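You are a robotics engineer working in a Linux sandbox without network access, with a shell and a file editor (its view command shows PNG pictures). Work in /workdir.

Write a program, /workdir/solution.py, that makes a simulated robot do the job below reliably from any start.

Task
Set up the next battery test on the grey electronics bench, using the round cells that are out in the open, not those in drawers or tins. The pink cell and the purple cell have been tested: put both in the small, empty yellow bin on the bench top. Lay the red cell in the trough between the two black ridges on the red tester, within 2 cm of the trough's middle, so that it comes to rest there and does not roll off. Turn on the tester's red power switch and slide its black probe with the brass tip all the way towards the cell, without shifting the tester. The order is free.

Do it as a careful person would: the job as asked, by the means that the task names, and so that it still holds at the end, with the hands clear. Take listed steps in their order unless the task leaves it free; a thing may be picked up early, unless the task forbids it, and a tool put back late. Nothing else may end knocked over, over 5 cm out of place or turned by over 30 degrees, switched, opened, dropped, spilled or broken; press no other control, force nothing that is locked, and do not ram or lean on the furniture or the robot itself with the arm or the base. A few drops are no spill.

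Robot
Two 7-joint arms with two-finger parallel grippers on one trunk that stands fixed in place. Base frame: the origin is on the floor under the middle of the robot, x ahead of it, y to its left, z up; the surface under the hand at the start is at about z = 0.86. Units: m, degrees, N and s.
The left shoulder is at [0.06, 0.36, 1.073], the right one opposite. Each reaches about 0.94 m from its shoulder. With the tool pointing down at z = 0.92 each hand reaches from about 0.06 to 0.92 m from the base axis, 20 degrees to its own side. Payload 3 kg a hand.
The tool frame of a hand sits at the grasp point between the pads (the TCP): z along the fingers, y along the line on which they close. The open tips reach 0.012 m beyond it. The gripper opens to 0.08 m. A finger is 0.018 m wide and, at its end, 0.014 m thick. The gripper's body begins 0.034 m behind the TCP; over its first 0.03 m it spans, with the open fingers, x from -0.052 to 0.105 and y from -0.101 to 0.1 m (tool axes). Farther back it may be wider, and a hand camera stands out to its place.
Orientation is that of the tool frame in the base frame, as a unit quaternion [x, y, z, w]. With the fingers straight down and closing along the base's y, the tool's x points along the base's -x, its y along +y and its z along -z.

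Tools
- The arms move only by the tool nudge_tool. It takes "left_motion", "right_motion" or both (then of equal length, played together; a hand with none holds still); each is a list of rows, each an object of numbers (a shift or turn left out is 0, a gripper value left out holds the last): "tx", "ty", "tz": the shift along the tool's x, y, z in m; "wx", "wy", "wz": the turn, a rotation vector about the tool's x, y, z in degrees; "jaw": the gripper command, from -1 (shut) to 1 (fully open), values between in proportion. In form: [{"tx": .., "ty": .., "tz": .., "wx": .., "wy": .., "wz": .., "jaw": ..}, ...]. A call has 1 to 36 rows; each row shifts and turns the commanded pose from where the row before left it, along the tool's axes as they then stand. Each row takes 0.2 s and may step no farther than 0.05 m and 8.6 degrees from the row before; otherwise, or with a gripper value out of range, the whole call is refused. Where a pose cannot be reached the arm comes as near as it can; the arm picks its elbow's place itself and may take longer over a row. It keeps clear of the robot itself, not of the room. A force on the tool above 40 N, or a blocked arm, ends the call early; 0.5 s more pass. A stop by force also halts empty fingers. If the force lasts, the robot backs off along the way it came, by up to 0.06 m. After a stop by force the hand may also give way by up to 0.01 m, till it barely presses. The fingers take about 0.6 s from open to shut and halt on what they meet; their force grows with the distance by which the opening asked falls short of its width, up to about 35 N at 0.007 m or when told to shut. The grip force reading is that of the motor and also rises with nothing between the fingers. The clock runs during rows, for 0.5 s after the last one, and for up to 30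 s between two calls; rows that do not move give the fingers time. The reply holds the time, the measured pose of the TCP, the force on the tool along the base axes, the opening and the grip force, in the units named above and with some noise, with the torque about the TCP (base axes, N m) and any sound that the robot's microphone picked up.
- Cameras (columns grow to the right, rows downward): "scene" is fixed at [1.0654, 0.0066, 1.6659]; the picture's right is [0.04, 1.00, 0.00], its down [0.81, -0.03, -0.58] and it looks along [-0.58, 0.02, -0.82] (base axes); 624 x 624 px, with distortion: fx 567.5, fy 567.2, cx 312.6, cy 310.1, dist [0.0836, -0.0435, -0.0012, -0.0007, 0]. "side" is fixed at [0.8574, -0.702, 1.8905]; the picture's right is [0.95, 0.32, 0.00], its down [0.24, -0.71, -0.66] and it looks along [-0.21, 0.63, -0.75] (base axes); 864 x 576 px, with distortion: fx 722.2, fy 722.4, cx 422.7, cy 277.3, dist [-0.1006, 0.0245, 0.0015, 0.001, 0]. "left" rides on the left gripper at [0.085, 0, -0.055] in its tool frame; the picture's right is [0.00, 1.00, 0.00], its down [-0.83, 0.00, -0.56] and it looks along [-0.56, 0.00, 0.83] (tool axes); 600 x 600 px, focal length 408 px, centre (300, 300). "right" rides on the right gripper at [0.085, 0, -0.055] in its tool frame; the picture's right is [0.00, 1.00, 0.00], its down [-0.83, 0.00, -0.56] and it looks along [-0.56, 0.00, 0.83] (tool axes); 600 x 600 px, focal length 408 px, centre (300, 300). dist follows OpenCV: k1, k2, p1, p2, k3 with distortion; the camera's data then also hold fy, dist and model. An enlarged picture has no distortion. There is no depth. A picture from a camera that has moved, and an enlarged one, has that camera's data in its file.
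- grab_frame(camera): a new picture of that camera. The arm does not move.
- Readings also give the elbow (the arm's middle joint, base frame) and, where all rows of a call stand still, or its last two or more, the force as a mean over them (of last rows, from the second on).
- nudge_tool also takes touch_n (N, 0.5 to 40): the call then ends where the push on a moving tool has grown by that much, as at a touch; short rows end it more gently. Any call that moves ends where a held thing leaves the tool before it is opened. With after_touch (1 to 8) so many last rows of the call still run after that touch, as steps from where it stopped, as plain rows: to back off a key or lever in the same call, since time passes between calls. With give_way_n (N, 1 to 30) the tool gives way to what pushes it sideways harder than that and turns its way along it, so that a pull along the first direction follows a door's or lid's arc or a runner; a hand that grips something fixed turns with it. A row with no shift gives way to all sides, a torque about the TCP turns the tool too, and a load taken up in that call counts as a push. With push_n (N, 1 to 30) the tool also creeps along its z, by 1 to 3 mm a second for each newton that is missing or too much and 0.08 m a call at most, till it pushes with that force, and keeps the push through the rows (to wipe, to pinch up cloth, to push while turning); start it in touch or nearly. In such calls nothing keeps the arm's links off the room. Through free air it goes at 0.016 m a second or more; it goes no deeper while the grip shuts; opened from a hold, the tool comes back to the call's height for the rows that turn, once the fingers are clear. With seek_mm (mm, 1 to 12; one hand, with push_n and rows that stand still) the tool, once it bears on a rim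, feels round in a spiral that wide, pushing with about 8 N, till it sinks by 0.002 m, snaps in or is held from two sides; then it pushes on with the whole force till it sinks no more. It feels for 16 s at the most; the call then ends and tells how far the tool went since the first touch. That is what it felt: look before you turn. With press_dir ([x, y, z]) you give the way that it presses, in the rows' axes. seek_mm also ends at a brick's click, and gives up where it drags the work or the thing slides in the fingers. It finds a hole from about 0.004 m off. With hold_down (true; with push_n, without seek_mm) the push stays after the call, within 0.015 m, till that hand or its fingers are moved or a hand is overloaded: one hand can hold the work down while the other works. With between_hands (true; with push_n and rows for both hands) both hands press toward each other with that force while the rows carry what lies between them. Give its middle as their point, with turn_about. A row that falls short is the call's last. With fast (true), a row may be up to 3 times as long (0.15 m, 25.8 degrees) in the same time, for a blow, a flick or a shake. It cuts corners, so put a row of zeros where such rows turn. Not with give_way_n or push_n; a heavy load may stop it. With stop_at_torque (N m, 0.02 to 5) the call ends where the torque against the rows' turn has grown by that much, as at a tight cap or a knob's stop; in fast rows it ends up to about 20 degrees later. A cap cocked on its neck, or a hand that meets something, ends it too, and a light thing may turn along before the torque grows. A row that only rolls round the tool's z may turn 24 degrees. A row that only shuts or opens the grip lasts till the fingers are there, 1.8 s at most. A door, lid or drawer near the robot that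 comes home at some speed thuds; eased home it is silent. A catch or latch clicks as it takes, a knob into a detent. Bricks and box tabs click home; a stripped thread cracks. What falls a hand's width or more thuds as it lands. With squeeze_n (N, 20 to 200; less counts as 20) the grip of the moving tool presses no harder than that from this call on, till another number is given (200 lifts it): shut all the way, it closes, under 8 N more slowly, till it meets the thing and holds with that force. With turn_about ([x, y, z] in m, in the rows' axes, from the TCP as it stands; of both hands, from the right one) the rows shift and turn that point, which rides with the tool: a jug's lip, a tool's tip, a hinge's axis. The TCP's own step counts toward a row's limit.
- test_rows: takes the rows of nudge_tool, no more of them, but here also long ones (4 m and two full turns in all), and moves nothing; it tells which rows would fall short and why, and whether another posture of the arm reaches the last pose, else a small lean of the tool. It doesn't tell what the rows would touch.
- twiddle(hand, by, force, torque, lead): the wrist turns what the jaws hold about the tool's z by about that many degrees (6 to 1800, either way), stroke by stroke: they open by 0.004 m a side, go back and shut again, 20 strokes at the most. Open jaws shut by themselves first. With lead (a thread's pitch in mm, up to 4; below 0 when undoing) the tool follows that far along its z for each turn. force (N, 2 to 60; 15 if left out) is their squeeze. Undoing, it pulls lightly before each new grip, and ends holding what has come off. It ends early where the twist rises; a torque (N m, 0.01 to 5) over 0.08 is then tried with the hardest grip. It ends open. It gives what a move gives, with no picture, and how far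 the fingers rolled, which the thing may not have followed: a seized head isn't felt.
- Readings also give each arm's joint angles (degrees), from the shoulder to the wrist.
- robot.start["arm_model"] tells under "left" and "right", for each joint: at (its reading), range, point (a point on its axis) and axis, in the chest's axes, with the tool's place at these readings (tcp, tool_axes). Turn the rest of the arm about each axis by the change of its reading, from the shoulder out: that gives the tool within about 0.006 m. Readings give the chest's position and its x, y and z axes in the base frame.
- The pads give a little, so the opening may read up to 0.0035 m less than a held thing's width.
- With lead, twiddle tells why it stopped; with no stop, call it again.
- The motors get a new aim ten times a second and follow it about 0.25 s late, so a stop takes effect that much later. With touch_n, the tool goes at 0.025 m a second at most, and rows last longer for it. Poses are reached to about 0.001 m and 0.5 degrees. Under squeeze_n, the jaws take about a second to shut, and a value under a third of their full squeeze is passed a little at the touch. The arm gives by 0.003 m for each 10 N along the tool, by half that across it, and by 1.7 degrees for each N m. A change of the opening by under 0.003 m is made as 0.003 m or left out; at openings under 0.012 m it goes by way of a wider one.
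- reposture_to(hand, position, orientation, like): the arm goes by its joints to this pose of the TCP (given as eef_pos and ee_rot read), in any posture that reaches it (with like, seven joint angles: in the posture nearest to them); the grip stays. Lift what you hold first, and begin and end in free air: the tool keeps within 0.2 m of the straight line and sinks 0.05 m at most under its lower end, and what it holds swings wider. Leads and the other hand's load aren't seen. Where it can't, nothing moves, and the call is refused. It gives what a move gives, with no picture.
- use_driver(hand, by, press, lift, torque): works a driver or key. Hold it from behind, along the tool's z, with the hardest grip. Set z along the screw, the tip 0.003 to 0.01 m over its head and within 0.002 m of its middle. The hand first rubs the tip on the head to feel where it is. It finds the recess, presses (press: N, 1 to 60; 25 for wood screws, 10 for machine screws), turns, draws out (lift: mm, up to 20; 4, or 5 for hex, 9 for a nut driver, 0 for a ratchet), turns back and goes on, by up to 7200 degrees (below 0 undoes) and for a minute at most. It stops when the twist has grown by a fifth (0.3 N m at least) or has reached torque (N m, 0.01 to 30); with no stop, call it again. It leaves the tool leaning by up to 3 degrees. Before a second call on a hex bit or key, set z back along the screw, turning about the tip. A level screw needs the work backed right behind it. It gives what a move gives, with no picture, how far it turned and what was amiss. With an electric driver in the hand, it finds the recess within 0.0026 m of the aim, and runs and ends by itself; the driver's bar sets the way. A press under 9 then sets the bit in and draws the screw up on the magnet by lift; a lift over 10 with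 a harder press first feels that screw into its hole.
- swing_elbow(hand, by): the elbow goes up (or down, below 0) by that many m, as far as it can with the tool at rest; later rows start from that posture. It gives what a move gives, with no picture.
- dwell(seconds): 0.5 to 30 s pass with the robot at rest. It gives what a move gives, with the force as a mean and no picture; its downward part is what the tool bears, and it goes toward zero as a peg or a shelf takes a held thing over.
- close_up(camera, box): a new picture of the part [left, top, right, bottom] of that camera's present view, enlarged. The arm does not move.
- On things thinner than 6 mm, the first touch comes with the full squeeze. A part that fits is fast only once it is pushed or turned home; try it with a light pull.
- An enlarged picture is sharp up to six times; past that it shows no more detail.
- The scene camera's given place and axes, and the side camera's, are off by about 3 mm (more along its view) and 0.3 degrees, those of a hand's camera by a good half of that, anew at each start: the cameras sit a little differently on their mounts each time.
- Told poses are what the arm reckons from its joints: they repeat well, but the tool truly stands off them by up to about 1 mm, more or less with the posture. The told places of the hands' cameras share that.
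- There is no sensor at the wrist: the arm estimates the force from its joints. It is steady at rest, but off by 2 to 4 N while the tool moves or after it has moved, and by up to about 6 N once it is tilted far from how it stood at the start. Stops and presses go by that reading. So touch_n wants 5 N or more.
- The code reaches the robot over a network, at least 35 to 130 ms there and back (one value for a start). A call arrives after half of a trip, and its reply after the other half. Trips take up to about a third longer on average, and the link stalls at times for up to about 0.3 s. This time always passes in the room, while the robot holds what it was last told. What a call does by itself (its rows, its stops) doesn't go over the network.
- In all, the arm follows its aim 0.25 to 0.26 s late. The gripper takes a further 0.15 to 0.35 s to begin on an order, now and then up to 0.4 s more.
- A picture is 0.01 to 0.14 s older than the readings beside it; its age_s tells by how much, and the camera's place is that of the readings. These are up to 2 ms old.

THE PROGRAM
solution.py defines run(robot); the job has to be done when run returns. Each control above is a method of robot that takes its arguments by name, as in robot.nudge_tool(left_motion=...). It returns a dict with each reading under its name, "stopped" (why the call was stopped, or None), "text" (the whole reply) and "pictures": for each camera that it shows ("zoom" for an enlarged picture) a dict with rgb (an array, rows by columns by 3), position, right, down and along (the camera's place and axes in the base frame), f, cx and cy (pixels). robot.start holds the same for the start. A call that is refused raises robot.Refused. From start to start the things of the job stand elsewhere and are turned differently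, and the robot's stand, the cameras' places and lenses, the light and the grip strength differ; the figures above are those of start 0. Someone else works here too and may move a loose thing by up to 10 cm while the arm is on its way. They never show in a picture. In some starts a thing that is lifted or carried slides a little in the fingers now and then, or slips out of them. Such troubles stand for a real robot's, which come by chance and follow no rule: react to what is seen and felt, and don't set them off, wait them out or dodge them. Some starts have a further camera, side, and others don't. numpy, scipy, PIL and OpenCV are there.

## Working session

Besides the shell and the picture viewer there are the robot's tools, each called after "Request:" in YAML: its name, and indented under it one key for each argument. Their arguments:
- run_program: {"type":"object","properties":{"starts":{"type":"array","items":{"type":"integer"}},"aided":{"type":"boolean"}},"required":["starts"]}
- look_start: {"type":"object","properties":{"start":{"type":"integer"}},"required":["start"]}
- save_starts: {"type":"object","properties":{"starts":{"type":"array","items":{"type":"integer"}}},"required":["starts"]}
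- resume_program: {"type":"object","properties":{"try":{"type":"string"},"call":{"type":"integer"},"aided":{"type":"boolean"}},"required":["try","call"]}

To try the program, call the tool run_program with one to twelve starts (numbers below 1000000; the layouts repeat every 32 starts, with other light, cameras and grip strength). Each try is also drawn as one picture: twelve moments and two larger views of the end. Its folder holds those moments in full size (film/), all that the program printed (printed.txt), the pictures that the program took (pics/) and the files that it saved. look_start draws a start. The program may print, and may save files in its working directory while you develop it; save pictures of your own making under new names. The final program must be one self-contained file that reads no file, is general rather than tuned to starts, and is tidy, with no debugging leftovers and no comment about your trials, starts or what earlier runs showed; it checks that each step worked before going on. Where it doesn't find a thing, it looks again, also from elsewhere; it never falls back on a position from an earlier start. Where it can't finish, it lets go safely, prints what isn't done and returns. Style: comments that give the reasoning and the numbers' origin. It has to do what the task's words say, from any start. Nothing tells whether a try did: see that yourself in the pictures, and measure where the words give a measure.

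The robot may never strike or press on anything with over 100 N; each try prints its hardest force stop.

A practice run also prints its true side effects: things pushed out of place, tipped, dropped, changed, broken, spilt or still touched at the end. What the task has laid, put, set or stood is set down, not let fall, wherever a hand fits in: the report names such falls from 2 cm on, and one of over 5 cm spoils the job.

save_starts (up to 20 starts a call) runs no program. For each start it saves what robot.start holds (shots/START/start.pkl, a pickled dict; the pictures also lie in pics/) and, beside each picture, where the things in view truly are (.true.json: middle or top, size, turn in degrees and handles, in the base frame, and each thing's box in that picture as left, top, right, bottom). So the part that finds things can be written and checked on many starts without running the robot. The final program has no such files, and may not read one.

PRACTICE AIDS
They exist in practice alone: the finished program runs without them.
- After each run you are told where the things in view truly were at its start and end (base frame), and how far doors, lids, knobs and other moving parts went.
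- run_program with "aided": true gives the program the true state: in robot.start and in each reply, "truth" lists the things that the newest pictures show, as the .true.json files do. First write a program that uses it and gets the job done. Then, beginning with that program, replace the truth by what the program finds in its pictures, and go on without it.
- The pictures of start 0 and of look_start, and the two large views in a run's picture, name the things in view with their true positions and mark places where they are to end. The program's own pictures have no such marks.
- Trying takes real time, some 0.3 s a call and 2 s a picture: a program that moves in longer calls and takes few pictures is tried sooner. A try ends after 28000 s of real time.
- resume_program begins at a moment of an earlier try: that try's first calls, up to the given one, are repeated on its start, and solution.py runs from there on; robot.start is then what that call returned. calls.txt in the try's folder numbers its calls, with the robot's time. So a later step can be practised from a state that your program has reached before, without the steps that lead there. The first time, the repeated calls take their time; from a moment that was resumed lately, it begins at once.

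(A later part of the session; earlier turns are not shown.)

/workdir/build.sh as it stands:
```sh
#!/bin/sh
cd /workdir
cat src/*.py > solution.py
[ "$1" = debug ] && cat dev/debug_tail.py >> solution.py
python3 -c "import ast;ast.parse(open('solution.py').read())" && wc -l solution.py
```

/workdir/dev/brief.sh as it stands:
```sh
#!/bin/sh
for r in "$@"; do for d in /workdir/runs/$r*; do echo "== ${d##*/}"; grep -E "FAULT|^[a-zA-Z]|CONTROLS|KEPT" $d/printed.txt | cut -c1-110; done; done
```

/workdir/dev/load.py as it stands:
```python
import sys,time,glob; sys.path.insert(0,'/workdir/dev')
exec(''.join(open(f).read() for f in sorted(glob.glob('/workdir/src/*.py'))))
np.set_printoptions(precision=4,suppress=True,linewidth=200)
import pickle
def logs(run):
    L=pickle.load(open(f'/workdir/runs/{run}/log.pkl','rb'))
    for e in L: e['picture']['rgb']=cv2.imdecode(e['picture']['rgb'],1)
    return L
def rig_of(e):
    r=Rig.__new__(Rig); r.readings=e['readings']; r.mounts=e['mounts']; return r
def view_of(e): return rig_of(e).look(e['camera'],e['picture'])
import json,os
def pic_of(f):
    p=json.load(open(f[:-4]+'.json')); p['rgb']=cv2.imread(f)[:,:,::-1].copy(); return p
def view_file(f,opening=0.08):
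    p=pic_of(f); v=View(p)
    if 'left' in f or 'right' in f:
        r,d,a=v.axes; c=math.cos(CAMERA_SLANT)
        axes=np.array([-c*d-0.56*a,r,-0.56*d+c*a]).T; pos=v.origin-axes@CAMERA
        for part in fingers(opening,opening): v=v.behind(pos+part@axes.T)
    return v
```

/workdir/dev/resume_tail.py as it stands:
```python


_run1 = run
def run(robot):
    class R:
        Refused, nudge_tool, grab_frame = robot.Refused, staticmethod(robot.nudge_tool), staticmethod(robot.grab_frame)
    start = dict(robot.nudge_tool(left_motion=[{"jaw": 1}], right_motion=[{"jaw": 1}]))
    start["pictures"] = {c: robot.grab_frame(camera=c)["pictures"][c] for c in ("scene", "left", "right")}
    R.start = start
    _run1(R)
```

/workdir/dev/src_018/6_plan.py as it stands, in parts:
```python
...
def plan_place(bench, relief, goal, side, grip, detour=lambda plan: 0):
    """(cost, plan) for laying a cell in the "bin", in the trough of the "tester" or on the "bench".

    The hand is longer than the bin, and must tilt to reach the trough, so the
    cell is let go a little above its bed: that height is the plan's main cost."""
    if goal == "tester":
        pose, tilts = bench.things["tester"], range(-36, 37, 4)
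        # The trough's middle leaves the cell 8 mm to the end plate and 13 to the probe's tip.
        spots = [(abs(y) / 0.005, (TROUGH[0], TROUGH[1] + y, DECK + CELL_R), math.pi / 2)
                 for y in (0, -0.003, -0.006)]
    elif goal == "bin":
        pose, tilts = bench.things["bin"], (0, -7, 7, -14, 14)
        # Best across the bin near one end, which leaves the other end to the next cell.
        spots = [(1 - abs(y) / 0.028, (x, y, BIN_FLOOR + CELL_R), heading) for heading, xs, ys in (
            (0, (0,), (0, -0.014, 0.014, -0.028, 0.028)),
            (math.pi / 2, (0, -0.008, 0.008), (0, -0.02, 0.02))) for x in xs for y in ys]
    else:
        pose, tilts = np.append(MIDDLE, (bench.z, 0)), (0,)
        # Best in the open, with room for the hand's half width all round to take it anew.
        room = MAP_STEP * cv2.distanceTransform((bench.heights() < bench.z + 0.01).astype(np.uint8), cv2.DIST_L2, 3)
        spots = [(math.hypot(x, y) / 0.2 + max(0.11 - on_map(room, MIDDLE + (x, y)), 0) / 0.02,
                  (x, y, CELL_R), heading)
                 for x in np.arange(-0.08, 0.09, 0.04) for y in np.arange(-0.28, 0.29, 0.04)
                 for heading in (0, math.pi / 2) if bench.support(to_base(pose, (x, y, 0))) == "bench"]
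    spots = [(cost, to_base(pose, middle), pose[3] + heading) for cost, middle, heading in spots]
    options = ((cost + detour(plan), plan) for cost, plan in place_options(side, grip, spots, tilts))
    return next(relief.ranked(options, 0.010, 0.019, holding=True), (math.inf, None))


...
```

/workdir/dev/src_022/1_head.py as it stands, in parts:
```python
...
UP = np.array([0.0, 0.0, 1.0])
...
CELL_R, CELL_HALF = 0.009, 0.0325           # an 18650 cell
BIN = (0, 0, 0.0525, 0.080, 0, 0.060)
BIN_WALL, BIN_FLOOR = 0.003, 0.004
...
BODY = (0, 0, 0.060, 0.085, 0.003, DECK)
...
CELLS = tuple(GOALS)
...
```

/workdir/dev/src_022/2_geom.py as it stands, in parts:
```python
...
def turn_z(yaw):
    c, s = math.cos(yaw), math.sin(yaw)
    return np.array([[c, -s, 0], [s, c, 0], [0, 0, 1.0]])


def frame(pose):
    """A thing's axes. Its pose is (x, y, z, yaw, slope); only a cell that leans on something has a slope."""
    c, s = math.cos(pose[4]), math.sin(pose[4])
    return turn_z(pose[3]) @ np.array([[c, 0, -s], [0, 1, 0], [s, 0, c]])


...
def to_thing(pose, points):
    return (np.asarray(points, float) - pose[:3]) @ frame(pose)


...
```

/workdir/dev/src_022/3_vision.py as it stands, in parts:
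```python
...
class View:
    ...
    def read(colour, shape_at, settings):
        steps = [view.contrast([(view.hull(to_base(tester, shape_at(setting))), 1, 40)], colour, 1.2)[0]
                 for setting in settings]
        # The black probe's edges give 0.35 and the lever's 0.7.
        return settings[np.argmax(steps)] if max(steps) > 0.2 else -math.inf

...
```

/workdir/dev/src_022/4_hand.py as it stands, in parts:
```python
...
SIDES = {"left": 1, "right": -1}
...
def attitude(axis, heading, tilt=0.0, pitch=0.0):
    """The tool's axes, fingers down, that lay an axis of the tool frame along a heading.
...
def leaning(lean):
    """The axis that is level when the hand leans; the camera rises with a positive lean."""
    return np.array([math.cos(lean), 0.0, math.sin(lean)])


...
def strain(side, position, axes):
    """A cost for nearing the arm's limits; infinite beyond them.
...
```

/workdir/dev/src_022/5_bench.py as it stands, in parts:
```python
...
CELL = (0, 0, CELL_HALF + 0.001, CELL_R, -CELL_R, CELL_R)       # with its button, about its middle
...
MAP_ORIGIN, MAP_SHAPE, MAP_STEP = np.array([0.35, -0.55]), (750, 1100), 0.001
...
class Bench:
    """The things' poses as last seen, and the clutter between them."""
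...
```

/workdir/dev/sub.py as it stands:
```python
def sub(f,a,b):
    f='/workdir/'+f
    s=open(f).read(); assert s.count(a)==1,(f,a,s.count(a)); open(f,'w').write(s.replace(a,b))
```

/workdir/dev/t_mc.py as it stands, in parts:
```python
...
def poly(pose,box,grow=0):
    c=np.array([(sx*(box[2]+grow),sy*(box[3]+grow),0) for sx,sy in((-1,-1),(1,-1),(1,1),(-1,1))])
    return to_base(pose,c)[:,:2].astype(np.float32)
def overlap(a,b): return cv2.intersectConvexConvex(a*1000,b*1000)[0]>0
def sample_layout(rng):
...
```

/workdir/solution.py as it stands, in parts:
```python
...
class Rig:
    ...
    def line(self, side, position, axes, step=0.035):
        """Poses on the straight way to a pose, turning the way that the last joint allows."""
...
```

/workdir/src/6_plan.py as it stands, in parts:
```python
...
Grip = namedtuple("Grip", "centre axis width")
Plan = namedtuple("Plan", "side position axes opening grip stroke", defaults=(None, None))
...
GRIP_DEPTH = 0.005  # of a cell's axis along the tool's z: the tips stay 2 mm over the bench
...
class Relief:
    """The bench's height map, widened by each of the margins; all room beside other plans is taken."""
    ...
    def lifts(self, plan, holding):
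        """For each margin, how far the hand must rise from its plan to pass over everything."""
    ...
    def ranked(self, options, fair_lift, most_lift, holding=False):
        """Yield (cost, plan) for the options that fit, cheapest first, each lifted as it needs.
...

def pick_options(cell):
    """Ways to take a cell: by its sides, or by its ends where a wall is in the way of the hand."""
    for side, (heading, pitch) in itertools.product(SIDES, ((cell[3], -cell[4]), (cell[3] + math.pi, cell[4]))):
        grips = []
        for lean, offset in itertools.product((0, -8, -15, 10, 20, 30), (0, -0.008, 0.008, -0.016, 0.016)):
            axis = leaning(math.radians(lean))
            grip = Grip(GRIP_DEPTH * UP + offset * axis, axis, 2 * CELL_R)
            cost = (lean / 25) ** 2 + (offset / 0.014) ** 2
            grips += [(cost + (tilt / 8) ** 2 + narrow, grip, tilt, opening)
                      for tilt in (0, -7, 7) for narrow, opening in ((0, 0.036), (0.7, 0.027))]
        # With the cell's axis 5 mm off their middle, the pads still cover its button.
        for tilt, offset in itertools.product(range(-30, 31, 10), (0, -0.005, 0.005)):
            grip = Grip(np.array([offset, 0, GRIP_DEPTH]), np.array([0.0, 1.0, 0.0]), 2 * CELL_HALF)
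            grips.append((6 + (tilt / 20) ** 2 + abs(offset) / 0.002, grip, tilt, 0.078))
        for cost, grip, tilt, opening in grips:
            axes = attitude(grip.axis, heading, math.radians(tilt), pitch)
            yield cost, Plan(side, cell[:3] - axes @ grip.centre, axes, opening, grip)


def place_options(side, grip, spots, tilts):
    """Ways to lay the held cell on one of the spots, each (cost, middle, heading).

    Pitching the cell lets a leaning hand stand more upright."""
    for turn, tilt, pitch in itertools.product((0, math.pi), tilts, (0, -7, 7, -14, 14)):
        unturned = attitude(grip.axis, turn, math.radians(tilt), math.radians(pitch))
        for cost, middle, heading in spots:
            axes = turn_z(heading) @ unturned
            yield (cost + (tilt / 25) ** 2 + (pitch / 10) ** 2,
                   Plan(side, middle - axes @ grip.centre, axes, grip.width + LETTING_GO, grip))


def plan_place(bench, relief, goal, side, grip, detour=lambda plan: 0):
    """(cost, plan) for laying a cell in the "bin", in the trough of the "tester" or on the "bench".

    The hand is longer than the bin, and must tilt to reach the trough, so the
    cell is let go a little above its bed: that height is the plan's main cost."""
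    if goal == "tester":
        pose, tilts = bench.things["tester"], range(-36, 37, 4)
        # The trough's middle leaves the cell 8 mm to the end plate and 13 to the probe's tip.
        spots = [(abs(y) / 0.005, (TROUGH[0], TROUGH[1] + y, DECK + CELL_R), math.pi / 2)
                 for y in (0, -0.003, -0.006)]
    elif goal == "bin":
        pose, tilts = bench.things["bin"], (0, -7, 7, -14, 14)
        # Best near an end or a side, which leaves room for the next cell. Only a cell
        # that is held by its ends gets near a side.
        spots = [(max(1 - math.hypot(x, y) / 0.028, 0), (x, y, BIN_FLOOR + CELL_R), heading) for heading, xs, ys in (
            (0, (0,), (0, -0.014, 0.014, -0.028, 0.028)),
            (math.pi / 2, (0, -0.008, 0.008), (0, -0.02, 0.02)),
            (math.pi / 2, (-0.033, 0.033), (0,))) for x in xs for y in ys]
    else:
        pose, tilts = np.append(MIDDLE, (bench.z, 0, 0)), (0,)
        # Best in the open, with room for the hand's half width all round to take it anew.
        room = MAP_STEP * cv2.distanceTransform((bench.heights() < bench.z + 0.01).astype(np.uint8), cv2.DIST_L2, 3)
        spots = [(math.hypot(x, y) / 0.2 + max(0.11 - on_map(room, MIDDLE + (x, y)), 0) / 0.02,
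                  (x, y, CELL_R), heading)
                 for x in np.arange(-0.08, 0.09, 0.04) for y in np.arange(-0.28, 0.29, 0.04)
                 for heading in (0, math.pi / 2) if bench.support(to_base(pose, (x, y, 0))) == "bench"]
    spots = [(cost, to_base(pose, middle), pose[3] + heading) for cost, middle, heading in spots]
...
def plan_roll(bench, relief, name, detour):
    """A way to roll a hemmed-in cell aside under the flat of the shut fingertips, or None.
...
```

Request:
run_program:
  starts: [1,12,24,27]
  aided: true

```text
start 1: the program ran to its end; ended at 276 s after 131 calls; force stops 0; side effects: none; picture: runs/025_start1/film.png
truly, at the start (base frame, m): lithium cell middle [0.724, 0.046, 0.869], turned 28.0 degrees; bin top [0.59, -0.15, 0.864], turned -180.0 degrees; lithium cell middle [0.61, 0.1, 0.869], turned -180.0 degrees; lithium cell middle [0.62, -0.018, 0.869], turned -90.0 degrees; tester trough top [0.885, -0.077, 0.89], turned -90.0 degrees; cell tester power switch middle [0.823, -0.135, 0.903], turned to -0.0 degrees (shut 0.0, open 50.0); cell tester probe middle [0.885, -0.141, 0.908], slid to 0.0 (shut 0.0, open 0.02); panel jack middle [0.66, 0.25, 0.87], turned -90.0 degrees; breadboard middle [0.582, -0.285, 0.864], turned -83.0 degrees; lithium cell middle [0.57, 0.35, 0.869], turned -180.0 degrees; parts bin middle [0.59, -0.15, 0.89], turned -180.0 degrees; screwdriver middle [0.682, -0.339, 0.871], turned -103.0 degrees; memory chip middle [0.564, -0.383, 0.864], turned -102.0 degrees; panel lead middle [0.743, 0.116, 0.863]; memory chip middle [0.564, -0.467, 0.864], turned -80.0 degrees; servo middle [0.653, -0.474, 0.874], turned -86.0 degrees
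truly, at the end (base frame, m): lithium cell middle [0.589, -0.129, 0.873], turned 0.0 degrees; bin top [0.588, -0.15, 0.864], turned -179.0 degrees; lithium cell middle [0.544, -0.051, 0.869], turned 161.0 degrees; lithium cell middle [0.885, -0.071, 0.899], turned 93.0 degrees; tester trough top [0.885, -0.077, 0.89], turned -90.0 degrees; cell tester power switch middle [0.833, -0.135, 0.903], turned to 50.0 degrees (shut 0.0, open 50.0); cell tester probe middle [0.885, -0.123, 0.908], slid to 0.0182 (shut 0.0, open 0.02); capacitor middle [0.562, -0.59, 0.875], turned -80.0 degrees; potentiometer middle [0.563, -0.529, 0.871], turned -78.0 degrees; memory chip middle [0.564, -0.467, 0.864], turned -80.0 degrees; lithium cell middle [0.57, 0.43, 0.869], turned -180.0 degrees; memory chip middle [0.564, -0.383, 0.864], turned -102.0 degrees; lithium cell middle [0.57, 0.35, 0.869], turned -180.0 degrees; block battery middle [0.57, -0.7, 0.868], turned -180.0 degrees; servo middle [0.653, -0.474, 0.874], turned -86.0 degrees; fan jack middle [0.66, 0.55, 0.87], turned -90.0 degrees
truly, parts that move: cell tester power switch turns from 0 (shut) to 50 (open) degrees: -0 at the start, -0 to 50 on the way, 50 at the end; cell tester probe slides from 0 (shut) to 20 (open) mm: 0 at the start, 0 to 18.4 on the way, 18.2 at the end; pack charger start button slides from 0 (shut) to 3 (open) mm: -0 at the start, -0 to -0 on the way, -0 at the end; bench power supply power switch turns from 0 (shut) to 50 (open) degrees: -0 at the start, -0 to -0 on the way, -0 at the end; pack charger current dial turns from 0 (shut) to 180 (open) degrees: 0 at the start, 0 to 0 on the way, 0 at the end; pack charger power switch turns from 0 (shut) to 50 (open) degrees: -0 at the start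, -0 to -0 on the way, -0 at the end
                                                                                                                                                                                                                                                                                                                                                                                                                                                                                                                                                                                                                                                                                                                                                                                                                                                                                                                                                                                                                                                                                                                                                                                                                                                                                                                                                                                                                                                                                                                                                                                                                                                                                                                                                                                                                                                                                                                                                                                                                                                                                                                                                                                                                                                                                                                                                                                                                                                           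                                                                                                                      calls 131 real 428

start 12: the program ran to its end; ended at 512 s after 238 calls; force stops 0; side effects: cell on the floor; picture: runs/025_start12/film.png
truly, at the start (base frame, m): lithium cell middle [0.67, 0.104, 0.871], turned -74.0 degrees; bin top [0.636, -0.097, 0.864], turned 92.0 degrees; lithium cell middle [0.557, 0.107, 0.869], turned -168.0 degrees; lithium cell middle [0.556, 0.037, 0.869], turned -90.0 degrees; tester trough top [0.835, -0.027, 0.89], turned -90.0 degrees; cell tester power switch middle [0.773, -0.085, 0.903], turned to -0.0 degrees (shut 0.0, open 50.0); cell tester probe middle [0.835, -0.091, 0.908], slid to 0.0 (shut 0.0, open 0.02); panel jack middle [0.61, 0.3, 0.87], turned -90.0 degrees; memory chip middle [0.514, -0.333, 0.864], turned -102.0 degrees; breadboard middle [0.532, -0.235, 0.864], turned -83.0 degrees; screwdriver middle [0.632, -0.289, 0.871], turned -103.0 degrees; servo middle [0.603, -0.424, 0.874], turned -86.0 degrees; lithium cell middle [0.52, 0.4, 0.869], turned -180.0 degrees; panel lead middle [0.693, 0.166, 0.863]; memory chip middle [0.514, -0.417, 0.864], turned -80.0 degrees; potentiometer middle [0.513, -0.479, 0.871], turned -78.0 degrees
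truly, at the end (base frame, m): lithium cell middle [0.66, -0.099, 0.873], turned -88.0 degrees; bin top [0.636, -0.099, 0.864], turned 92.0 degrees; lithium cell middle [0.636, -0.019, 0.869], turned -139.0 degrees; lithium cell middle [0.365, 0.07, 0.009], turned 23.0 degrees; tester trough top [0.835, -0.027, 0.89], turned -90.0 degrees; cell tester power switch middle [0.773, -0.085, 0.903], turned to -0.0 degrees (shut 0.0, open 50.0); cell tester probe middle [0.835, -0.091, 0.908], slid to 0.0 (shut 0.0, open 0.02); capacitor middle [0.512, -0.54, 0.875], turned -80.0 degrees; potentiometer middle [0.513, -0.479, 0.871], turned -78.0 degrees; lithium cell middle [0.52, 0.48, 0.869], turned -180.0 degrees; memory chip middle [0.514, -0.417, 0.864], turned -80.0 degrees; lithium cell middle [0.52, 0.4, 0.869], turned -180.0 degrees; block battery middle [0.52, -0.65, 0.868], turned -180.0 degrees; control knob middle [0.611, -0.482, 0.868], turned -77.0 degrees; servo middle [0.603, -0.424, 0.874], turned -86.0 degrees; fan jack middle [0.61, 0.6, 0.87], turned -90.0 degrees
truly, parts that move: cell tester power switch turns from 0 (shut) to 50 (open) degrees: -0 at the start, -0 to -0 on the way, -0 at the end; cell tester probe slides from 0 (shut) to 20 (open) mm: 0 at the start, 0 to 0 on the way, 0 at the end; pack charger start button slides from 0 (shut) to 3 (open) mm: -0 at the start, -0 to -0 on the way, -0 at the end; bench power supply power switch turns from 0 (shut) to 50 (open) degrees: -0 at the start, -0 to -0 on the way, -0 at the end; pack charger power switch turns from 0 (shut) to 50 (open) degrees: -0 at the start, -0 to -0 on the way, -0 at the end; left parts cabinet drawer slides from 0 (shut) to 120 (open) mm: 0 at the start, 0 to 0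 on the way, 0 at the end; bench power supply voltage dial turns from 0 (shut) to 240 (open) degrees: 0 at the start, 0 to 0 on the way, 0 at the end
                                                                                                                                                                                                                                                                                                                                                                                                                                                                                                                                                                                                                                                                                                                                                                                                                                                                                                                                                                                                                                                                                                                                                                                                                                                                                                                                                                                                                                                                                                                                                                                                                                                                                                                                                                                                                                                                                                                                                                                                                                                                                                                                                                                                                                                                                                                                          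                                                                                                                                                                                                                                       calls 238 real 720

start 24: the program ran to its end; ended at 271 s after 124 calls; force stops 0; side effects: none; picture: runs/025_start24/film.png
truly, at the start (base frame, m): lithium cell middle [0.683, 0.058, 0.869], turned -77.0 degrees; bin top [0.66, -0.078, 0.864], turned 18.0 degrees; lithium cell middle [0.55, 0.12, 0.869], turned -167.0 degrees; lithium cell middle [0.56, 0.05, 0.869], turned -90.0 degrees; tester trough top [0.835, -0.027, 0.89], turned -90.0 degrees; cell tester power switch middle [0.773, -0.085, 0.903], turned to -0.0 degrees (shut 0.0, open 50.0); cell tester probe middle [0.835, -0.092, 0.908], slid to 0.0 (shut 0.0, open 0.02); breadboard middle [0.532, -0.235, 0.864], turned -83.0 degrees; panel jack middle [0.61, 0.3, 0.87], turned -90.0 degrees; panel lead middle [0.693, 0.166, 0.863]; screwdriver middle [0.632, -0.289, 0.871], turned -103.0 degrees; memory chip middle [0.514, -0.334, 0.864], turned -102.0 degrees; bench power supply power switch middle [0.787, 0.395, 0.917], turned to -0.0 degrees (shut 0.0, open 50.0); parts bin middle [0.66, -0.078, 0.89], turned 18.0 degrees; lithium cell middle [0.52, 0.4, 0.869], turned 180.0 degrees; memory chip middle [0.513, -0.417, 0.864], turned -80.0 degrees
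truly, at the end (base frame, m): lithium cell middle [0.664, -0.099, 0.873], turned -72.0 degrees; bin top [0.66, -0.078, 0.864], turned 18.0 degrees; lithium cell middle [0.65, -0.044, 0.873], turned 18.0 degrees; lithium cell middle [0.835, -0.021, 0.899], turned 87.0 degrees; tester trough top [0.835, -0.027, 0.89], turned -90.0 degrees; cell tester power switch middle [0.783, -0.085, 0.903], turned to 50.0 degrees (shut 0.0, open 50.0); cell tester probe middle [0.835, -0.073, 0.908], slid to 0.0184 (shut 0.0, open 0.02); capacitor middle [0.511, -0.54, 0.875], turned -80.0 degrees; lithium cell middle [0.52, 0.48, 0.869], turned 180.0 degrees; potentiometer middle [0.513, -0.479, 0.871], turned -78.0 degrees; memory chip middle [0.513, -0.417, 0.864], turned -80.0 degrees; lithium cell middle [0.52, 0.4, 0.869], turned 180.0 degrees; block battery middle [0.52, -0.65, 0.868], turned 180.0 degrees; control knob middle [0.611, -0.482, 0.868], turned -77.0 degrees; servo middle [0.602, -0.424, 0.874], turned -86.0 degrees; fan jack middle [0.61, 0.6, 0.87], turned -90.0 degrees
truly, parts that move: cell tester power switch turns from 0 (shut) to 50 (open) degrees: -0 at the start, -0 to 50 on the way, 50 at the end; cell tester probe slides from 0 (shut) to 20 (open) mm: 0 at the start, 0 to 18.6 on the way, 18.4 at the end; bench power supply power switch turns from 0 (shut) to 50 (open) degrees: -0 at the start, -0 to -0 on the way, -0 at the end; pack charger start button slides from 0 (shut) to 3 (open) mm: -0 at the start, -0 to -0 on the way, -0 at the end; pack charger power switch turns from 0 (shut) to 50 (open) degrees: -0 at the start, -0 to -0 on the way, -0 at the end; pack charger current dial turns from 0 (shut) to 180 (open) degrees: 0 at the start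, 0 to 0 on the way, 0 at the end
                                                                                                                                                                                                                                                                                                                                                                                                                                                                                                                                                                                                                                                                                                                                                                                                                                                                                                                                                                                                                                                                                                                                                                                                                                                                                                                                                                                                                                                                                                                                                                                                                                                                                                                                                                                                                                                                                                                                                                                                                                                                                                                                                                                                                                                                                                                                                                                                                                                              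                                                                                                                   calls 124 real 420

start 27: the program ran to its end; ended at 236 s after 121 calls; force stops 0; side effects: none; picture: runs/025_start27/film.png
truly, at the start (base frame, m): lithium cell middle [0.718, -0.054, 0.869], turned 60.0 degrees; bin top [0.652, -0.177, 0.864], turned -27.0 degrees; lithium cell middle [0.551, 0.016, 0.869], turned 177.0 degrees; lithium cell middle [0.541, -0.054, 0.869], turned -90.0 degrees; tester trough top [0.835, -0.127, 0.89], turned -90.0 degrees; cell tester power switch middle [0.773, -0.185, 0.903], turned to -0.0 degrees (shut 0.0, open 50.0); cell tester probe middle [0.835, -0.191, 0.908], slid to 0.0 (shut 0.0, open 0.02); panel jack middle [0.61, 0.2, 0.87], turned -90.0 degrees; panel lead middle [0.693, 0.066, 0.863]; lithium cell middle [0.52, 0.3, 0.869], turned -180.0 degrees; breadboard middle [0.532, -0.335, 0.864], turned -83.0 degrees; screwdriver middle [0.632, -0.389, 0.871], turned -103.0 degrees; memory chip middle [0.514, -0.433, 0.864], turned -102.0 degrees; bench power supply power switch middle [0.787, 0.295, 0.917], turned to -0.0 degrees (shut 0.0, open 50.0); parts bin middle [0.652, -0.177, 0.89], turned -27.0 degrees; lithium cell middle [0.52, 0.38, 0.869], turned -180.0 degrees
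truly, at the end (base frame, m): lithium cell middle [0.667, -0.15, 0.873], turned -25.0 degrees; bin top [0.652, -0.177, 0.864], turned -27.0 degrees; lithium cell middle [0.635, -0.204, 0.873], turned 154.0 degrees; lithium cell middle [0.837, -0.12, 0.899], turned -90.0 degrees; tester trough top [0.835, -0.127, 0.89], turned -90.0 degrees; cell tester power switch middle [0.783, -0.185, 0.903], turned to 50.0 degrees (shut 0.0, open 50.0); cell tester probe middle [0.835, -0.172, 0.908], slid to 0.019 (shut 0.0, open 0.02); memory chip middle [0.514, -0.517, 0.864], turned -80.0 degrees; potentiometer middle [0.513, -0.579, 0.871], turned -78.0 degrees; memory chip middle [0.514, -0.433, 0.864], turned -102.0 degrees; capacitor middle [0.512, -0.64, 0.875], turned -80.0 degrees; lithium cell middle [0.52, 0.38, 0.869], turned -180.0 degrees; servo middle [0.603, -0.524, 0.874], turned -86.0 degrees; fan jack middle [0.61, 0.5, 0.87], turned -90.0 degrees; control knob middle [0.611, -0.582, 0.868], turned -77.0 degrees; breadboard middle [0.532, -0.335, 0.864], turned -83.0 degrees
truly, parts that move: cell tester power switch turns from 0 (shut) to 50 (open) degrees: -0 at the start, -0 to 50 on the way, 50 at the end; cell tester probe slides from 0 (shut) to 20 (open) mm: 0 at the start, 0 to 19.1 on the way, 19 at the end; bench power supply power switch turns from 0 (shut) to 50 (open) degrees: -0 at the start, -0 to -0 on the way, -0 at the end; pack charger start button slides from 0 (shut) to 3 (open) mm: -0 at the start, -0 to -0 on the way, -0 at the end; pack charger power switch turns from 0 (shut) to 50 (open) degrees: -0 at the start, -0 to -0 on the way, -0 at the end; pack charger current dial turns from 0 (shut) to 180 (open) degrees: 0 at the start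, 0 to 0 on the way, 0 at the end
                                                                                                                                                                                                                                                                                                                                                                                                                                                                                                                                                                                                                                                                                                                                                                                                                                                                                                                                                                                                                                                                                                                                                                                                                                                                                                                                                                                                                                                                                                                                                                                                                                                                                                                                                                                                                                                                                                                                                                                                                                                                                                                                                                                                                                                                                                                                                                                                                                                              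                                                                                                                   calls 121 real 362
```

```bash
cd /workdir && sh dev/brief.sh 025; grep -E "FAULT|RAISE|LOWER|purple \[" runs/025_start1/printed.txt | cut -c1-170 | head -40
```

```text
== 025_start1
  FAULT pink let fall at row 0 of 8 
move cell pink: the left hand was stopped on its way: the thing has left the tool
  FAULT purple let fall at row 1 of 8 
move cell purple: the left hand was stopped on its way: the thing has left the tool
  FAULT red let fall at row 4 of 9 
move cell red: the right hand was stopped on its way: the thing has left the tool
move cell purple: the hand doesn't fit in
     CONTROLS -24 deg 0.25 mm
     CONTROLS 25 deg 18.50 mm
move cell purple: the hand doesn't fit in
move cell purple: the hand doesn't fit in
move cell purple: the hand doesn't fit in
Not done: purple cell
== 025_start12
  FAULT pink let fall at row 0 of 5 rising
move cell pink: the left hand was stopped on its way: the thing has left the tool
  FAULT purple let fall at row 3 of 11 
move cell purple: the left hand was stopped on its way: the thing has left the tool
  FAULT red let fall at row 0 of 10 
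move cell red: the right hand was stopped on its way: the thing has left the tool
move cell purple: the hand doesn't fit in
move cell red: the red cell wasn't found
move cell purple: the hand doesn't fit in
move cell red: the red cell wasn't found
move cell purple: the hand doesn't fit in
move cell red: the red cell wasn't found
move cell purple: the hand doesn't fit in
move cell red: the red cell wasn't found
Not done: purple cell, red cell, switch, probe
== 025_start24
  FAULT pink let fall at row 0 of 5 rising
move cell pink: the right hand was stopped on its way: the thing has left the tool
  FAULT purple let fall at row 8 of 23 
move cell purple: the right hand was stopped on its way: the thing has left the tool
  FAULT red let fall at row 1 of 10 
move cell red: the right hand was stopped on its way: the thing has left the tool
move cell pink: the hand doesn't fit in
move cell purple: the bin isn't where it was
     CONTROLS -23 deg 0.00 mm
     CONTROLS 24 deg 18.50 mm
The test is set up.
== 025_start27
  FAULT pink let fall at row 0 of 6 rising
move cell pink: the right hand was stopped on its way: the thing has left the tool
  FAULT purple let fall at row 1 of 7 
move cell purple: the right hand was stopped on its way: the thing has left the tool
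  FAULT red let fall at row 0 of 10 
move cell red: the right hand was stopped on its way: the thing has left the tool
     CONTROLS -25 deg 0.25 mm
     CONTROLS 24 deg 19.25 mm
The test is set up.
     purple [0.6081 0.1042 0.869 ] 0 q0.90 s1.00 err [-1.9  4.2  0. ] 0.3d
     purple [0.6092 0.0994 0.869 ] 0 q0.90 s1.00 err [-0.8 -0.6  0. ] 0.0d
     purple [0.6131 0.1003 0.869 ] -0 q0.79 s1.00 err [3.1 0.3 0. ] -0.3d
  LOWER left [0.7154 0.0418 0.8745] z [ 0. -0. -1.] x [0.89 0.47 0.  ] op 0.036 grip [8.  0.  5.5] lean 0 w 0.018 posture [   0.641 -126.367]
  FAULT pink let fall at row 0 of 8 
  RAISE the left hand was stopped on its way: the thing has left the tool
     purple [0.6102 0.1014 0.869 ] 0 q0.89 s1.00 err [0.2 1.4 0. ] 0.2d
     purple [0.6116 0.1003 0.869 ] -0 q0.87 s1.00 err [1.6 0.3 0. ] -0.4d
  LOWER left [0.6116 0.1003 0.8745] z [-0. -0. -1.] x [ 1.   -0.01  0.  ] op 0.036 grip [ 0.  -0.   5.5] lean 0 w 0.018 posture [   0.522 -155.142]
  FAULT purple let fall at row 1 of 8 
  RAISE the left hand was stopped on its way: the thing has left the tool
     purple [ 0.5419 -0.0538  0.869 ] 159 q0.88 s1.00 err [-2.1 -2.8  0. ] -1.8d
     purple [ 0.5443 -0.0497  0.869 ] 161 q0.89 s1.00 err [0.3 1.3 0. ] -0.3d
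  LOWER right [ 0.6199 -0.024   0.8743] z [-0. -0. -1.] x [ 0.01 -1.   -0.  ] op 0.027 grip [-8.     -0.      5.2778] lean 0 w 0.018 posture [  0.565 -59.319]
  FAULT red let fall at row 4 of 9 
  RAISE the right hand was stopped on its way: the thing has left the tool
     purple [ 0.5417 -0.0506  0.869 ] 161 q0.88 s1.00 err [-2.3  0.4  0. ] 0.2d
  LOWER right [0.6915 0.0028 0.874 ] z [-0.  0. -1.] x [-0.95 -0.3   0.  ] op 0.036 grip [-0. -0.  5.] lean 0 w 0.018 posture [ 0.64  12.579]
  LOWER right [ 0.5863 -0.1232  0.8876] z [-0.01 -0.   -1.  ] x [-1.   -0.01  0.01] op 0.027 grip [-0.3081  0.      5.1226] lean 0 w 0.018 posture [ 0.491 23.384]
     purple [ 0.5417 -0.0502  0.869 ] 161 q0.88 s1.00 err [-2.3  0.8  0. ] -0.3d
     purple [ 0.5446 -0.0511  0.869 ] 161 q0.85 s0.94 err [ 0.6 -0.1  0. ] 0.4d
  RAISE the hand doesn't fit in
  RAISE the hand doesn't fit in
     purple [ 0.5434 -0.0512  0.869 ] 161 q0.89 s1.00 err [-0.6 -0.2  0. ] 0.3d
  LOWER right [ 0.6446 -0.0406  0.8749] z [ 0.09 -0.49 -0.87] x [ 0.15 -0.85  0.5 ] op 0.036 grip [ 6.1471  0.     10.3529] lean 30 w 0.018 posture [  0.621 -65.669]
  LOWER right [ 0.8816 -0.0885  0.9195] z [ 0.36  0.48 -0.8 ] x [-0.2   0.88  0.44] op 0.027 grip [ 5.9007  0.     11.7253] lean 29 w 0.018 posture [ 0.69  90.813]
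     purple [ 0.5434 -0.0511  0.869 ] 161 q0.89 s1.00 err [-0.6 -0.1  0. ] 0.2d
  LOWER left [ 0.8214 -0.0599  0.9117] z [ 0.36 -0.47 -0.81] x [ 0.19  0.88 -0.43] op 0.000 None posture [  0.685 -76.18 ]
  LOWER right [ 0.794  -0.1393  0.9163] z [ 0.    0.34 -0.94] x [-0.   -0.94 -0.34] op 0.000 None posture [  0.662 -78.087]
  LOWER right [ 0.8826 -0.1661  0.92  ] z [ 0.32  0.34 -0.88] x [ 0.12 -0.94 -0.32] op 0.000 None posture [  0.684 -86.982]
     purple [ 0.5439 -0.0511  0.869 ] 162 q0.89 s1.00 err [-0.1 -0.1  0. ] 0.5d
  RAISE the hand doesn't fit in
  RAISE the hand doesn't fit in
     purple [ 0.5437 -0.0511  0.869 ] 161 q0.89 s1.00 err [-0.3 -0.1  0. ] 0.4d
  RAISE the hand doesn't fit in
  RAISE the hand doesn't fit in
     purple [ 0.5438 -0.051   0.869 ] 161 q0.89 s1.00 err [-0.2 -0.   0. ] 0.3d
  RAISE the hand doesn't fit in
  RAISE the hand doesn't fit in
     purple [ 0.5437 -0.051   0.869 ] 161 q0.89 s1.00 err [-0.3 -0.   0. ] 0.4d
```

```bash
cd /workdir && cp src/6_plan.py /tmp/6_before.py && cat > dev/t_wall.py <<'E'
exec(open('/workdir/dev/t_mc.py').read().rsplit("if __name__",1)[0])
def case(rng,skew,inside=False):
    while True:
        T=sample_layout(rng); T={n:T[n] for n in('bin','tester')}; b=T['bin']
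        k=rng.integers(4); n=turn_z(b[3]+k*math.pi/2); half,length=(BIN[2],BIN[3]) if k%2==0 else (BIN[3],BIN[2])
        s=math.radians(skew); d=0.0005+0.0335*math.sin(s)+CELL_R*math.cos(s)
        r=half-BIN_WALL-d if inside else half+d
        c=b[:3]+n@(r,rng.uniform(-1,1)*(length-(0.038 if inside else 0.02)),CELL_R+BIN_FLOOR*inside)
        cell=np.array([*c,b[3]+k*math.pi/2+math.pi/2+s*rng.choice([-1,1]),0])
        if not overlap(poly(cell,CELL,0.02),poly(T['tester'],BODY)) and c[0]>T['tester'][0]-0.30: break
    T['pink']=cell; B=Bench(0.86,T); B.clutter[:int((T['tester'][0]-0.335-MAP_ORIGIN[0])/MAP_STEP)]=0.025
    return B
def kind(B):
    R=Relief(B,['pink']); c=B.things['pink']
    p=next(R.ranked(pick_options(c),0.003,0.0045),(0,None))[1]
    if p is None: return 'roll' if plan_roll(B,Relief(B,CELLS),'pink',lambda p:0) else 'NONE'
    tw=abs(p.axes[:,1]@frame(c)[:,0]); tw=math.degrees(math.asin(min(tw,1)))
    return f'ends{90-tw:.0f}' if p.grip.width>0.03 else f'side{tw:.0f}'
if __name__=='__main__':
  for skew in (0,5,10,15,20,25,30,35,40,50,60,70,80,90):
    rng=np.random.default_rng(skew); t=time.time()
    print(skew,dict(Counter(kind(case(rng,skew,'in' in sys.argv)) for _ in range(12))),f'{(time.time()-t)/12:.1f}s',flush=True)
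E
python3 dev/t_wall.py > /tmp/w0.txt & python3 dev/t_wall.py in > /tmp/w1.txt; wait; cat /tmp/w0.txt; echo inside; cat /tmp/w1.txt
```

```text
0 {'ends0': 8, 'NONE': 4} 0.3s
5 {'ends0': 5, 'NONE': 7} 0.4s
10 {'NONE': 10, 'ends0': 2} 0.3s
15 {'ends0': 4, 'NONE': 8} 0.3s
20 {'NONE': 9, 'ends0': 3} 0.3s
25 {'NONE': 10, 'ends0': 2} 0.3s
30 {'NONE': 12} 0.3s
35 {'NONE': 10, 'side0': 2} 0.3s
40 {'NONE': 9, 'side0': 3} 0.3s
50 {'side0': 7, 'NONE': 1, 'roll': 4} 0.3s
60 {'side0': 12} 0.2s
70 {'side0': 12} 0.1s
80 {'side0': 12} 0.1s
90 {'side0': 12} 0.1s
inside
0 {'NONE': 12} 0.3s
5 {'NONE': 12} 0.3s
10 {'NONE': 12} 0.3s
15 {'NONE': 12} 0.3s
20 {'NONE': 12} 0.3s
25 {'NONE': 12} 0.3s
30 {'NONE': 12} 0.3s
35 {'NONE': 12} 0.3s
40 {'NONE': 12} 0.3s
50 {'NONE': 12} 0.3s
60 {'NONE': 12} 0.3s
70 {'NONE': 12} 0.3s
80 {'NONE': 12} 0.3s
90 {'NONE': 12} 0.3s
```

```bash
cd /workdir && python3 - <<'E'
s=open('src/6_plan.py').read()
a=s.index('def pick_options'); b=s.index('def place_options')
s=s[:a]+'''def pick_options(cell):
    """Ways to take a cell: by its sides, or by its ends where a wall is in the way of the hand.

    For a cell that lies askew to the wall the hand is twisted about the vertical. Shutting on its
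    sides then turns the cell into line; by its ends it is held askew, on the rims."""
    ways = []       # cost, offset along the tool's x, the level axis, tilt, twist, opening
    for lean, offset in itertools.product((0, -8, -15, 10, 20, 30), (0, -0.008, 0.008, -0.016, 0.016)):
        axis = leaning(math.radians(lean))
        grip = Grip(GRIP_DEPTH * UP + offset * axis, axis, 2 * CELL_R)
        cost = (lean / 25) ** 2 + (offset / 0.014) ** 2
        ways += [(cost + (tilt / 8) ** 2 + narrow, grip, tilt, 0, opening)
                 for tilt in (0, -7, 7) for narrow, opening in ((0, 0.036), (0.7, 0.027))]
        if offset == 0 and abs(lean) < 20:
            ways += [(cost + 5 + (twist / 20) ** 2, grip, 0, twist, 0.03 + 0.001 * abs(twist))
                     for twist in range(-50, 51, 10)]
    # With the cell's axis 5 mm off their middle, the pads still cover its button.
    for tilt, offset, twist in itertools.product(range(-30, 31, 10), (0, -0.005, 0.005), range(-24, 25, 6)):
        grip = Grip(np.array([offset, 0, GRIP_DEPTH]), np.array([0.0, 1.0, 0.0]), 2 * CELL_HALF)
        ways.append((6 + (tilt / 20) ** 2 + abs(offset) / 0.002 + (twist / 10) ** 2, grip, tilt, twist, 0.078))
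    for side, (heading, pitch) in itertools.product(SIDES, ((cell[3], -cell[4]), (cell[3] + math.pi, cell[4]))):
        for cost, grip, tilt, twist, opening in ways:
            axes = attitude(grip.axis, heading + math.radians(twist), math.radians(tilt), pitch)
            yield cost, Plan(side, cell[:3] - axes @ grip.centre, axes, opening, grip)


'''+s[b:]
open('src/6_plan.py','w').write(s)
E
python3 dev/t_wall.py > /tmp/w0.txt & python3 dev/t_wall.py in > /tmp/w1.txt; wait; cat /tmp/w0.txt; echo inside; cat /tmp/w1.txt
```

```text
0 {'ends12': 2, 'ends0': 6, 'NONE': 4} 0.6s
5 {'ends6': 7, 'ends12': 2, 'ends0': 3} 0.5s
10 {'NONE': 4, 'ends6': 2, 'ends0': 2, 'ends12': 4} 0.5s
15 {'ends12': 11, 'ends0': 1} 0.5s
20 {'ends18': 7, 'ends6': 2, 'NONE': 2, 'ends0': 1} 0.5s
25 {'ends18': 7, 'ends12': 4, 'ends24': 1} 0.5s
30 {'side50': 4, 'ends24': 3, 'ends18': 5} 0.5s
35 {'side50': 7, 'ends18': 2, 'side0': 2, 'ends24': 1} 0.5s
40 {'side50': 2, 'ends18': 1, 'side0': 3, 'side40': 5, 'ends24': 1} 0.4s
50 {'side0': 7, 'side50': 1, 'side30': 4} 0.3s
60 {'side0': 12} 0.2s
70 {'side0': 12} 0.2s
80 {'side0': 12} 0.1s
90 {'side0': 12} 0.1s
inside
0 {'NONE': 12} 0.7s
5 {'NONE': 12} 0.7s
10 {'NONE': 12} 0.6s
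15 {'NONE': 12} 0.7s
20 {'NONE': 12} 0.6s
25 {'NONE': 12} 0.6s
30 {'NONE': 12} 0.6s
35 {'NONE': 12} 0.6s
40 {'NONE': 12} 0.6s
50 {'NONE': 12} 0.6s
60 {'NONE': 12} 0.6s
70 {'NONE': 12} 0.6s
80 {'NONE': 12} 0.6s
90 {'NONE': 12} 0.6s
```

```bash
cd /workdir && cat > dev/t_wall2.py <<'E'
exec(open('/workdir/dev/t_wall.py').read().rsplit("if __name__",1)[0])
for skew in (0,10,20):
    rng=np.random.default_rng(skew)
    for i in range(12):
        B=case(rng,skew); c=B.things['pink']
        if kind(B)=='NONE':
            R=Relief(B,['pink']); L=[(R.lifts(p,False)[-1],k,p) for k,(cost,p) in enumerate(pick_options(c)) if strain(*p[:3])<math.inf and p.grip.width>0.03]
            l,_,p=min(L)
            print(skew,B.things['tester'][:2],c[:2].round(3),round(math.degrees(c[3])%180),to_thing(B.things['bin'],c[:3])[:2].round(3),'lift',round(l*1000,1),p.axes[:,2].round(2),p.axes[:,0].round(2),p.grip.centre)
E
python3 dev/t_wall2.py
```

```text
0 [0.81 0.02] [ 0.603 -0.066] 158 [-0.019  0.09 ] lift 11.9 [ 0.06  0.16 -0.98] [0.36 0.92 0.17] [0.005 0.    0.005]
0 [ 0.81 -0.03] [ 0.66  -0.167] 28 [0.007 0.09 ] lift 11.9 [-0.08  0.15 -0.98] [-0.46  0.87  0.17] [0.005 0.    0.005]
0 [0.81 0.02] [0.716 0.028] 94 [0.062 0.052] lift 11.5 [-0.17 -0.01 -0.98] [-0.98 -0.07  0.17] [0.005 0.    0.005]
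0 [ 0.86 -0.03] [ 0.737 -0.118] 46 [0.002 0.089] lift 12.4 [-0.13  0.12 -0.98] [-0.71  0.68  0.17] [0.005 0.    0.005]
10 [ 0.91 -0.13] [ 0.616 -0.212] 111 [ 0.017 -0.095] lift 13.5 [-0. -0. -1.] [ 0.84  0.55 -0.  ] [0.    0.    0.005]
10 [ 0.81 -0.03] [ 0.673 -0.05 ] 128 [-0.068  0.009] lift 11.5 [-0.12 -0.12 -0.98] [-0.71 -0.68  0.17] [0.005 0.    0.005]
10 [ 0.81 -0.03] [ 0.705 -0.145] 42 [ 0.007 -0.095] lift 15.8 [ 0. -0. -1.] [-0.86  0.51 -0.  ] [0.005 0.    0.005]
10 [ 0.86 -0.03] [0.74  0.001] 169 [0.026 0.095] lift 19.4 [-0. -0. -1.] [ 0.19  0.98 -0.  ] [0.    0.    0.005]
20 [0.81 0.07] [0.677 0.055] 127 [ 0.073 -0.036] lift 10.3 [-0.08 -0.15 -0.98] [-0.47 -0.86  0.17] [0.005 0.    0.005]
20 [ 0.86 -0.03] [ 0.725 -0.11 ] 6 [0.073 0.037] lift 10.2 [-0.15  0.48 -0.87] [-0.27  0.82  0.5 ] [0.005 0.    0.005]
```

```bash
cd /workdir && python3 - <<'E'
s=open('src/6_plan.py').read()
a=s.index('def pick_options'); b=s.index('def place_options')
s=s[:a]+'''def pick_options(cell):
    """Ways to take a cell: by its sides, or by its ends where a wall is in the way of the hand.

    For a cell that lies askew to the wall, the hand is twisted about the vertical."""
    ways = []       # cost, grip, tilt and twist in degrees, opening
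    for lean, offset in itertools.product((0, -8, -15, 10, 20, 30), (0, -0.008, 0.008, -0.016, 0.016)):
        axis = leaning(math.radians(lean))
        grip = Grip(GRIP_DEPTH * UP + offset * axis, axis, 2 * CELL_R)
        cost = (lean / 25) ** 2 + (offset / 0.014) ** 2
        ways += [(cost + (tilt / 8) ** 2 + narrow, grip, tilt, 0, opening)
                 for tilt in (0, -7, 7) for narrow, opening in ((0, 0.036), (0.7, 0.027))]
        # Shutting turns the cell into line. Beyond 50 degrees the pads would meet its ends.
        ways += [(cost + 5 + (twist / 20) ** 2, grip, 0, twist, 0.03 + 0.001 * abs(twist))
                 for twist in range(-50, 51, 10) if offset == 0 and abs(lean) < 20]
    for tilt, offset, twist in itertools.product(range(-30, 31, 10), (0, -0.006, 0.006), range(-18, 19, 6)):
        # With an end's middle 13 mm off their own, the pads still cover 4 mm of its face.
        if abs(offset) + CELL_HALF * math.sin(math.radians(abs(twist))) < 0.013:
            grip = Grip(np.array([offset, 0, GRIP_DEPTH]), np.array([0.0, 1.0, 0.0]), 2 * CELL_HALF)
            ways.append((6 + (tilt / 20) ** 2 + abs(offset) / 0.002 + (twist / 10) ** 2, grip, tilt, twist, 0.078))
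    for side, (heading, pitch) in itertools.product(SIDES, ((cell[3], -cell[4]), (cell[3] + math.pi, cell[4]))):
        for cost, grip, tilt, twist, opening in ways:
            axes = attitude(grip.axis, heading + math.radians(twist), math.radians(tilt), pitch)
            yield cost, Plan(side, cell[:3] - axes @ grip.centre, axes, opening, grip)


'''+s[b:]
open('src/6_plan.py','w').write(s)
exec(open('dev/sub.py').read())
sub('src/6_plan.py','''        # Best near an end or a side, which leaves room for the next cell. Only a cell
        # that is held by its ends gets near a side.
        spots = [(max(1 - math.hypot(x, y) / 0.028, 0), (x, y, BIN_FLOOR + CELL_R), heading) for heading, xs, ys in (
            (0, (0,), (0, -0.014, 0.014, -0.028, 0.028)),
            (math.pi / 2, (0, -0.008, 0.008), (0, -0.02, 0.02)),
            (math.pi / 2, (-0.033, 0.033), (0,))) for x in xs for y in ys]
''','''        # Best across the bin near one end, which leaves the other end to the next cell.
        spots = [(1 - abs(y) / 0.028, (x, y, BIN_FLOOR + CELL_R), heading) for heading, xs, ys in (
            (0, (0,), (0, -0.014, 0.014, -0.028, 0.028)),
            (math.pi / 2, (0, -0.008, 0.008), (0, -0.02, 0.02))) for x in xs for y in ys]
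''')
sub('src/6_plan.py','''    if goal == "tester":
        pose, tilts''','''    if goal != "bench" and grip.width > 2 * CELL_R:
        return math.inf, None       # by its ends a cell may be held askew, so it needs the open bench
    if goal == "tester":
        pose, tilts''')
E
python3 dev/t_wall.py; ./build.sh debug && cat dev/resume_tail.py >> solution.py; grep -n -E "RAISE the hand doesn't fit" -B3 runs/025_start1/printed.txt | grep picture | tail -3;  grep -n -E "RAISE the hand doesn't fit" -B5 runs/025_start12/printed.txt | grep picture | head -3
```

```text
0 {'ends12': 2, 'ends0': 8, 'NONE': 2} 0.5s
5 {'ends0': 4, 'ends12': 2, 'ends6': 6} 0.5s
10 {'NONE': 4, 'ends6': 2, 'ends0': 2, 'ends12': 4} 0.4s
15 {'ends0': 2, 'ends12': 10} 0.4s
20 {'ends18': 7, 'ends6': 2, 'NONE': 2, 'ends0': 1} 0.4s
25 {'ends18': 7, 'ends12': 3, 'NONE': 2} 0.4s
30 {'side50': 5, 'NONE': 1, 'ends18': 6} 0.5s
35 {'side50': 7, 'ends18': 2, 'side0': 2, 'NONE': 1} 0.4s
40 {'side50': 2, 'ends18': 1, 'side0': 3, 'side40': 5, 'NONE': 1} 0.4s
50 {'side0': 7, 'side50': 1, 'side30': 4} 0.3s
60 {'side0': 12} 0.2s
70 {'side0': 12} 0.2s
80 {'side0': 12} 0.1s
90 {'side0': 12} 0.1s
1551 solution.py
207-  #117 picture right look/look_down/survey/attempt real 382s
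220-  #122 picture right look/look_down/survey/attempt real 397s
232-  #126 picture right look/look_down/survey/attempt real 409s
138-  #87 picture right look/look_down/survey/attempt real 261s
140-  #89 picture right look/look_down/survey/attempt real 266s
189-  #125 picture right look/look_down/survey/attempt real 383s
```

Request:
resume_program:
  try: "025_start1"
  call: 126
  aided: true

```text
start 1: the program ran to its end; ended at 334 s after 39 calls; force stops 0; side effects: none; picture: runs/026_start1/film.png
truly, at the start (base frame, m): lithium cell middle [0.724, 0.046, 0.869], turned 28.0 degrees; bin top [0.59, -0.15, 0.864], turned -180.0 degrees; lithium cell middle [0.61, 0.1, 0.869], turned -180.0 degrees; lithium cell middle [0.62, -0.018, 0.869], turned -90.0 degrees; tester trough top [0.885, -0.077, 0.89], turned -90.0 degrees; cell tester power switch middle [0.823, -0.135, 0.903], turned to -0.0 degrees (shut 0.0, open 50.0); cell tester probe middle [0.885, -0.141, 0.908], slid to 0.0 (shut 0.0, open 0.02); panel jack middle [0.66, 0.25, 0.87], turned -90.0 degrees; breadboard middle [0.582, -0.285, 0.864], turned -83.0 degrees; lithium cell middle [0.57, 0.35, 0.869], turned -180.0 degrees; parts bin middle [0.59, -0.15, 0.89], turned -180.0 degrees; screwdriver middle [0.682, -0.339, 0.871], turned -103.0 degrees; memory chip middle [0.564, -0.383, 0.864], turned -102.0 degrees; panel lead middle [0.743, 0.116, 0.863]; memory chip middle [0.564, -0.467, 0.864], turned -80.0 degrees; servo middle [0.653, -0.474, 0.874], turned -86.0 degrees
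truly, at the end (base frame, m): lithium cell middle [0.589, -0.129, 0.873], turned 0.0 degrees; bin top [0.588, -0.15, 0.864], turned -179.0 degrees; lithium cell middle [0.544, -0.051, 0.869], turned 161.0 degrees; lithium cell middle [0.885, -0.071, 0.899], turned 93.0 degrees; tester trough top [0.885, -0.077, 0.89], turned -90.0 degrees; cell tester power switch middle [0.833, -0.135, 0.903], turned to 50.0 degrees (shut 0.0, open 50.0); cell tester probe middle [0.885, -0.123, 0.908], slid to 0.0182 (shut 0.0, open 0.02); capacitor middle [0.562, -0.59, 0.875], turned -80.0 degrees; potentiometer middle [0.563, -0.529, 0.871], turned -78.0 degrees; memory chip middle [0.564, -0.467, 0.864], turned -80.0 degrees; lithium cell middle [0.57, 0.43, 0.869], turned -180.0 degrees; memory chip middle [0.564, -0.383, 0.864], turned -102.0 degrees; lithium cell middle [0.57, 0.35, 0.869], turned -180.0 degrees; block battery middle [0.57, -0.7, 0.868], turned -180.0 degrees; servo middle [0.653, -0.474, 0.874], turned -86.0 degrees; fan jack middle [0.66, 0.55, 0.87], turned -90.0 degrees
truly, parts that move: cell tester power switch turns from 0 (shut) to 50 (open) degrees: -0 at the start, -0 to 50 on the way, 50 at the end; cell tester probe slides from 0 (shut) to 20 (open) mm: 0 at the start, 0 to 18.4 on the way, 18.2 at the end; pack charger start button slides from 0 (shut) to 3 (open) mm: -0 at the start, -0 to -0 on the way, -0 at the end; bench power supply power switch turns from 0 (shut) to 50 (open) degrees: -0 at the start, -0 to -0 on the way, -0 at the end; pack charger current dial turns from 0 (shut) to 180 (open) degrees: 0 at the start, 0 to 0 on the way, 0 at the end; pack charger power switch turns from 0 (shut) to 50 (open) degrees: -0 at the start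, -0 to -0 on the way, -0 at the end
                                                                                                                                                                                                                                                                                                                                                                                                                                                                                                                                                                                                                                                                                                                                                                                                                                                                                                                                                                                                                                                                                                                                                                                                                                                                                                                                                                                                                                                                                                                                                                                                                                                                                                                                                                                                                                                                                                                                                                                                                                                                                                                                                                                                                                                                                                                                                                                                                                                           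                                                                                                                       calls 35 real 442
```

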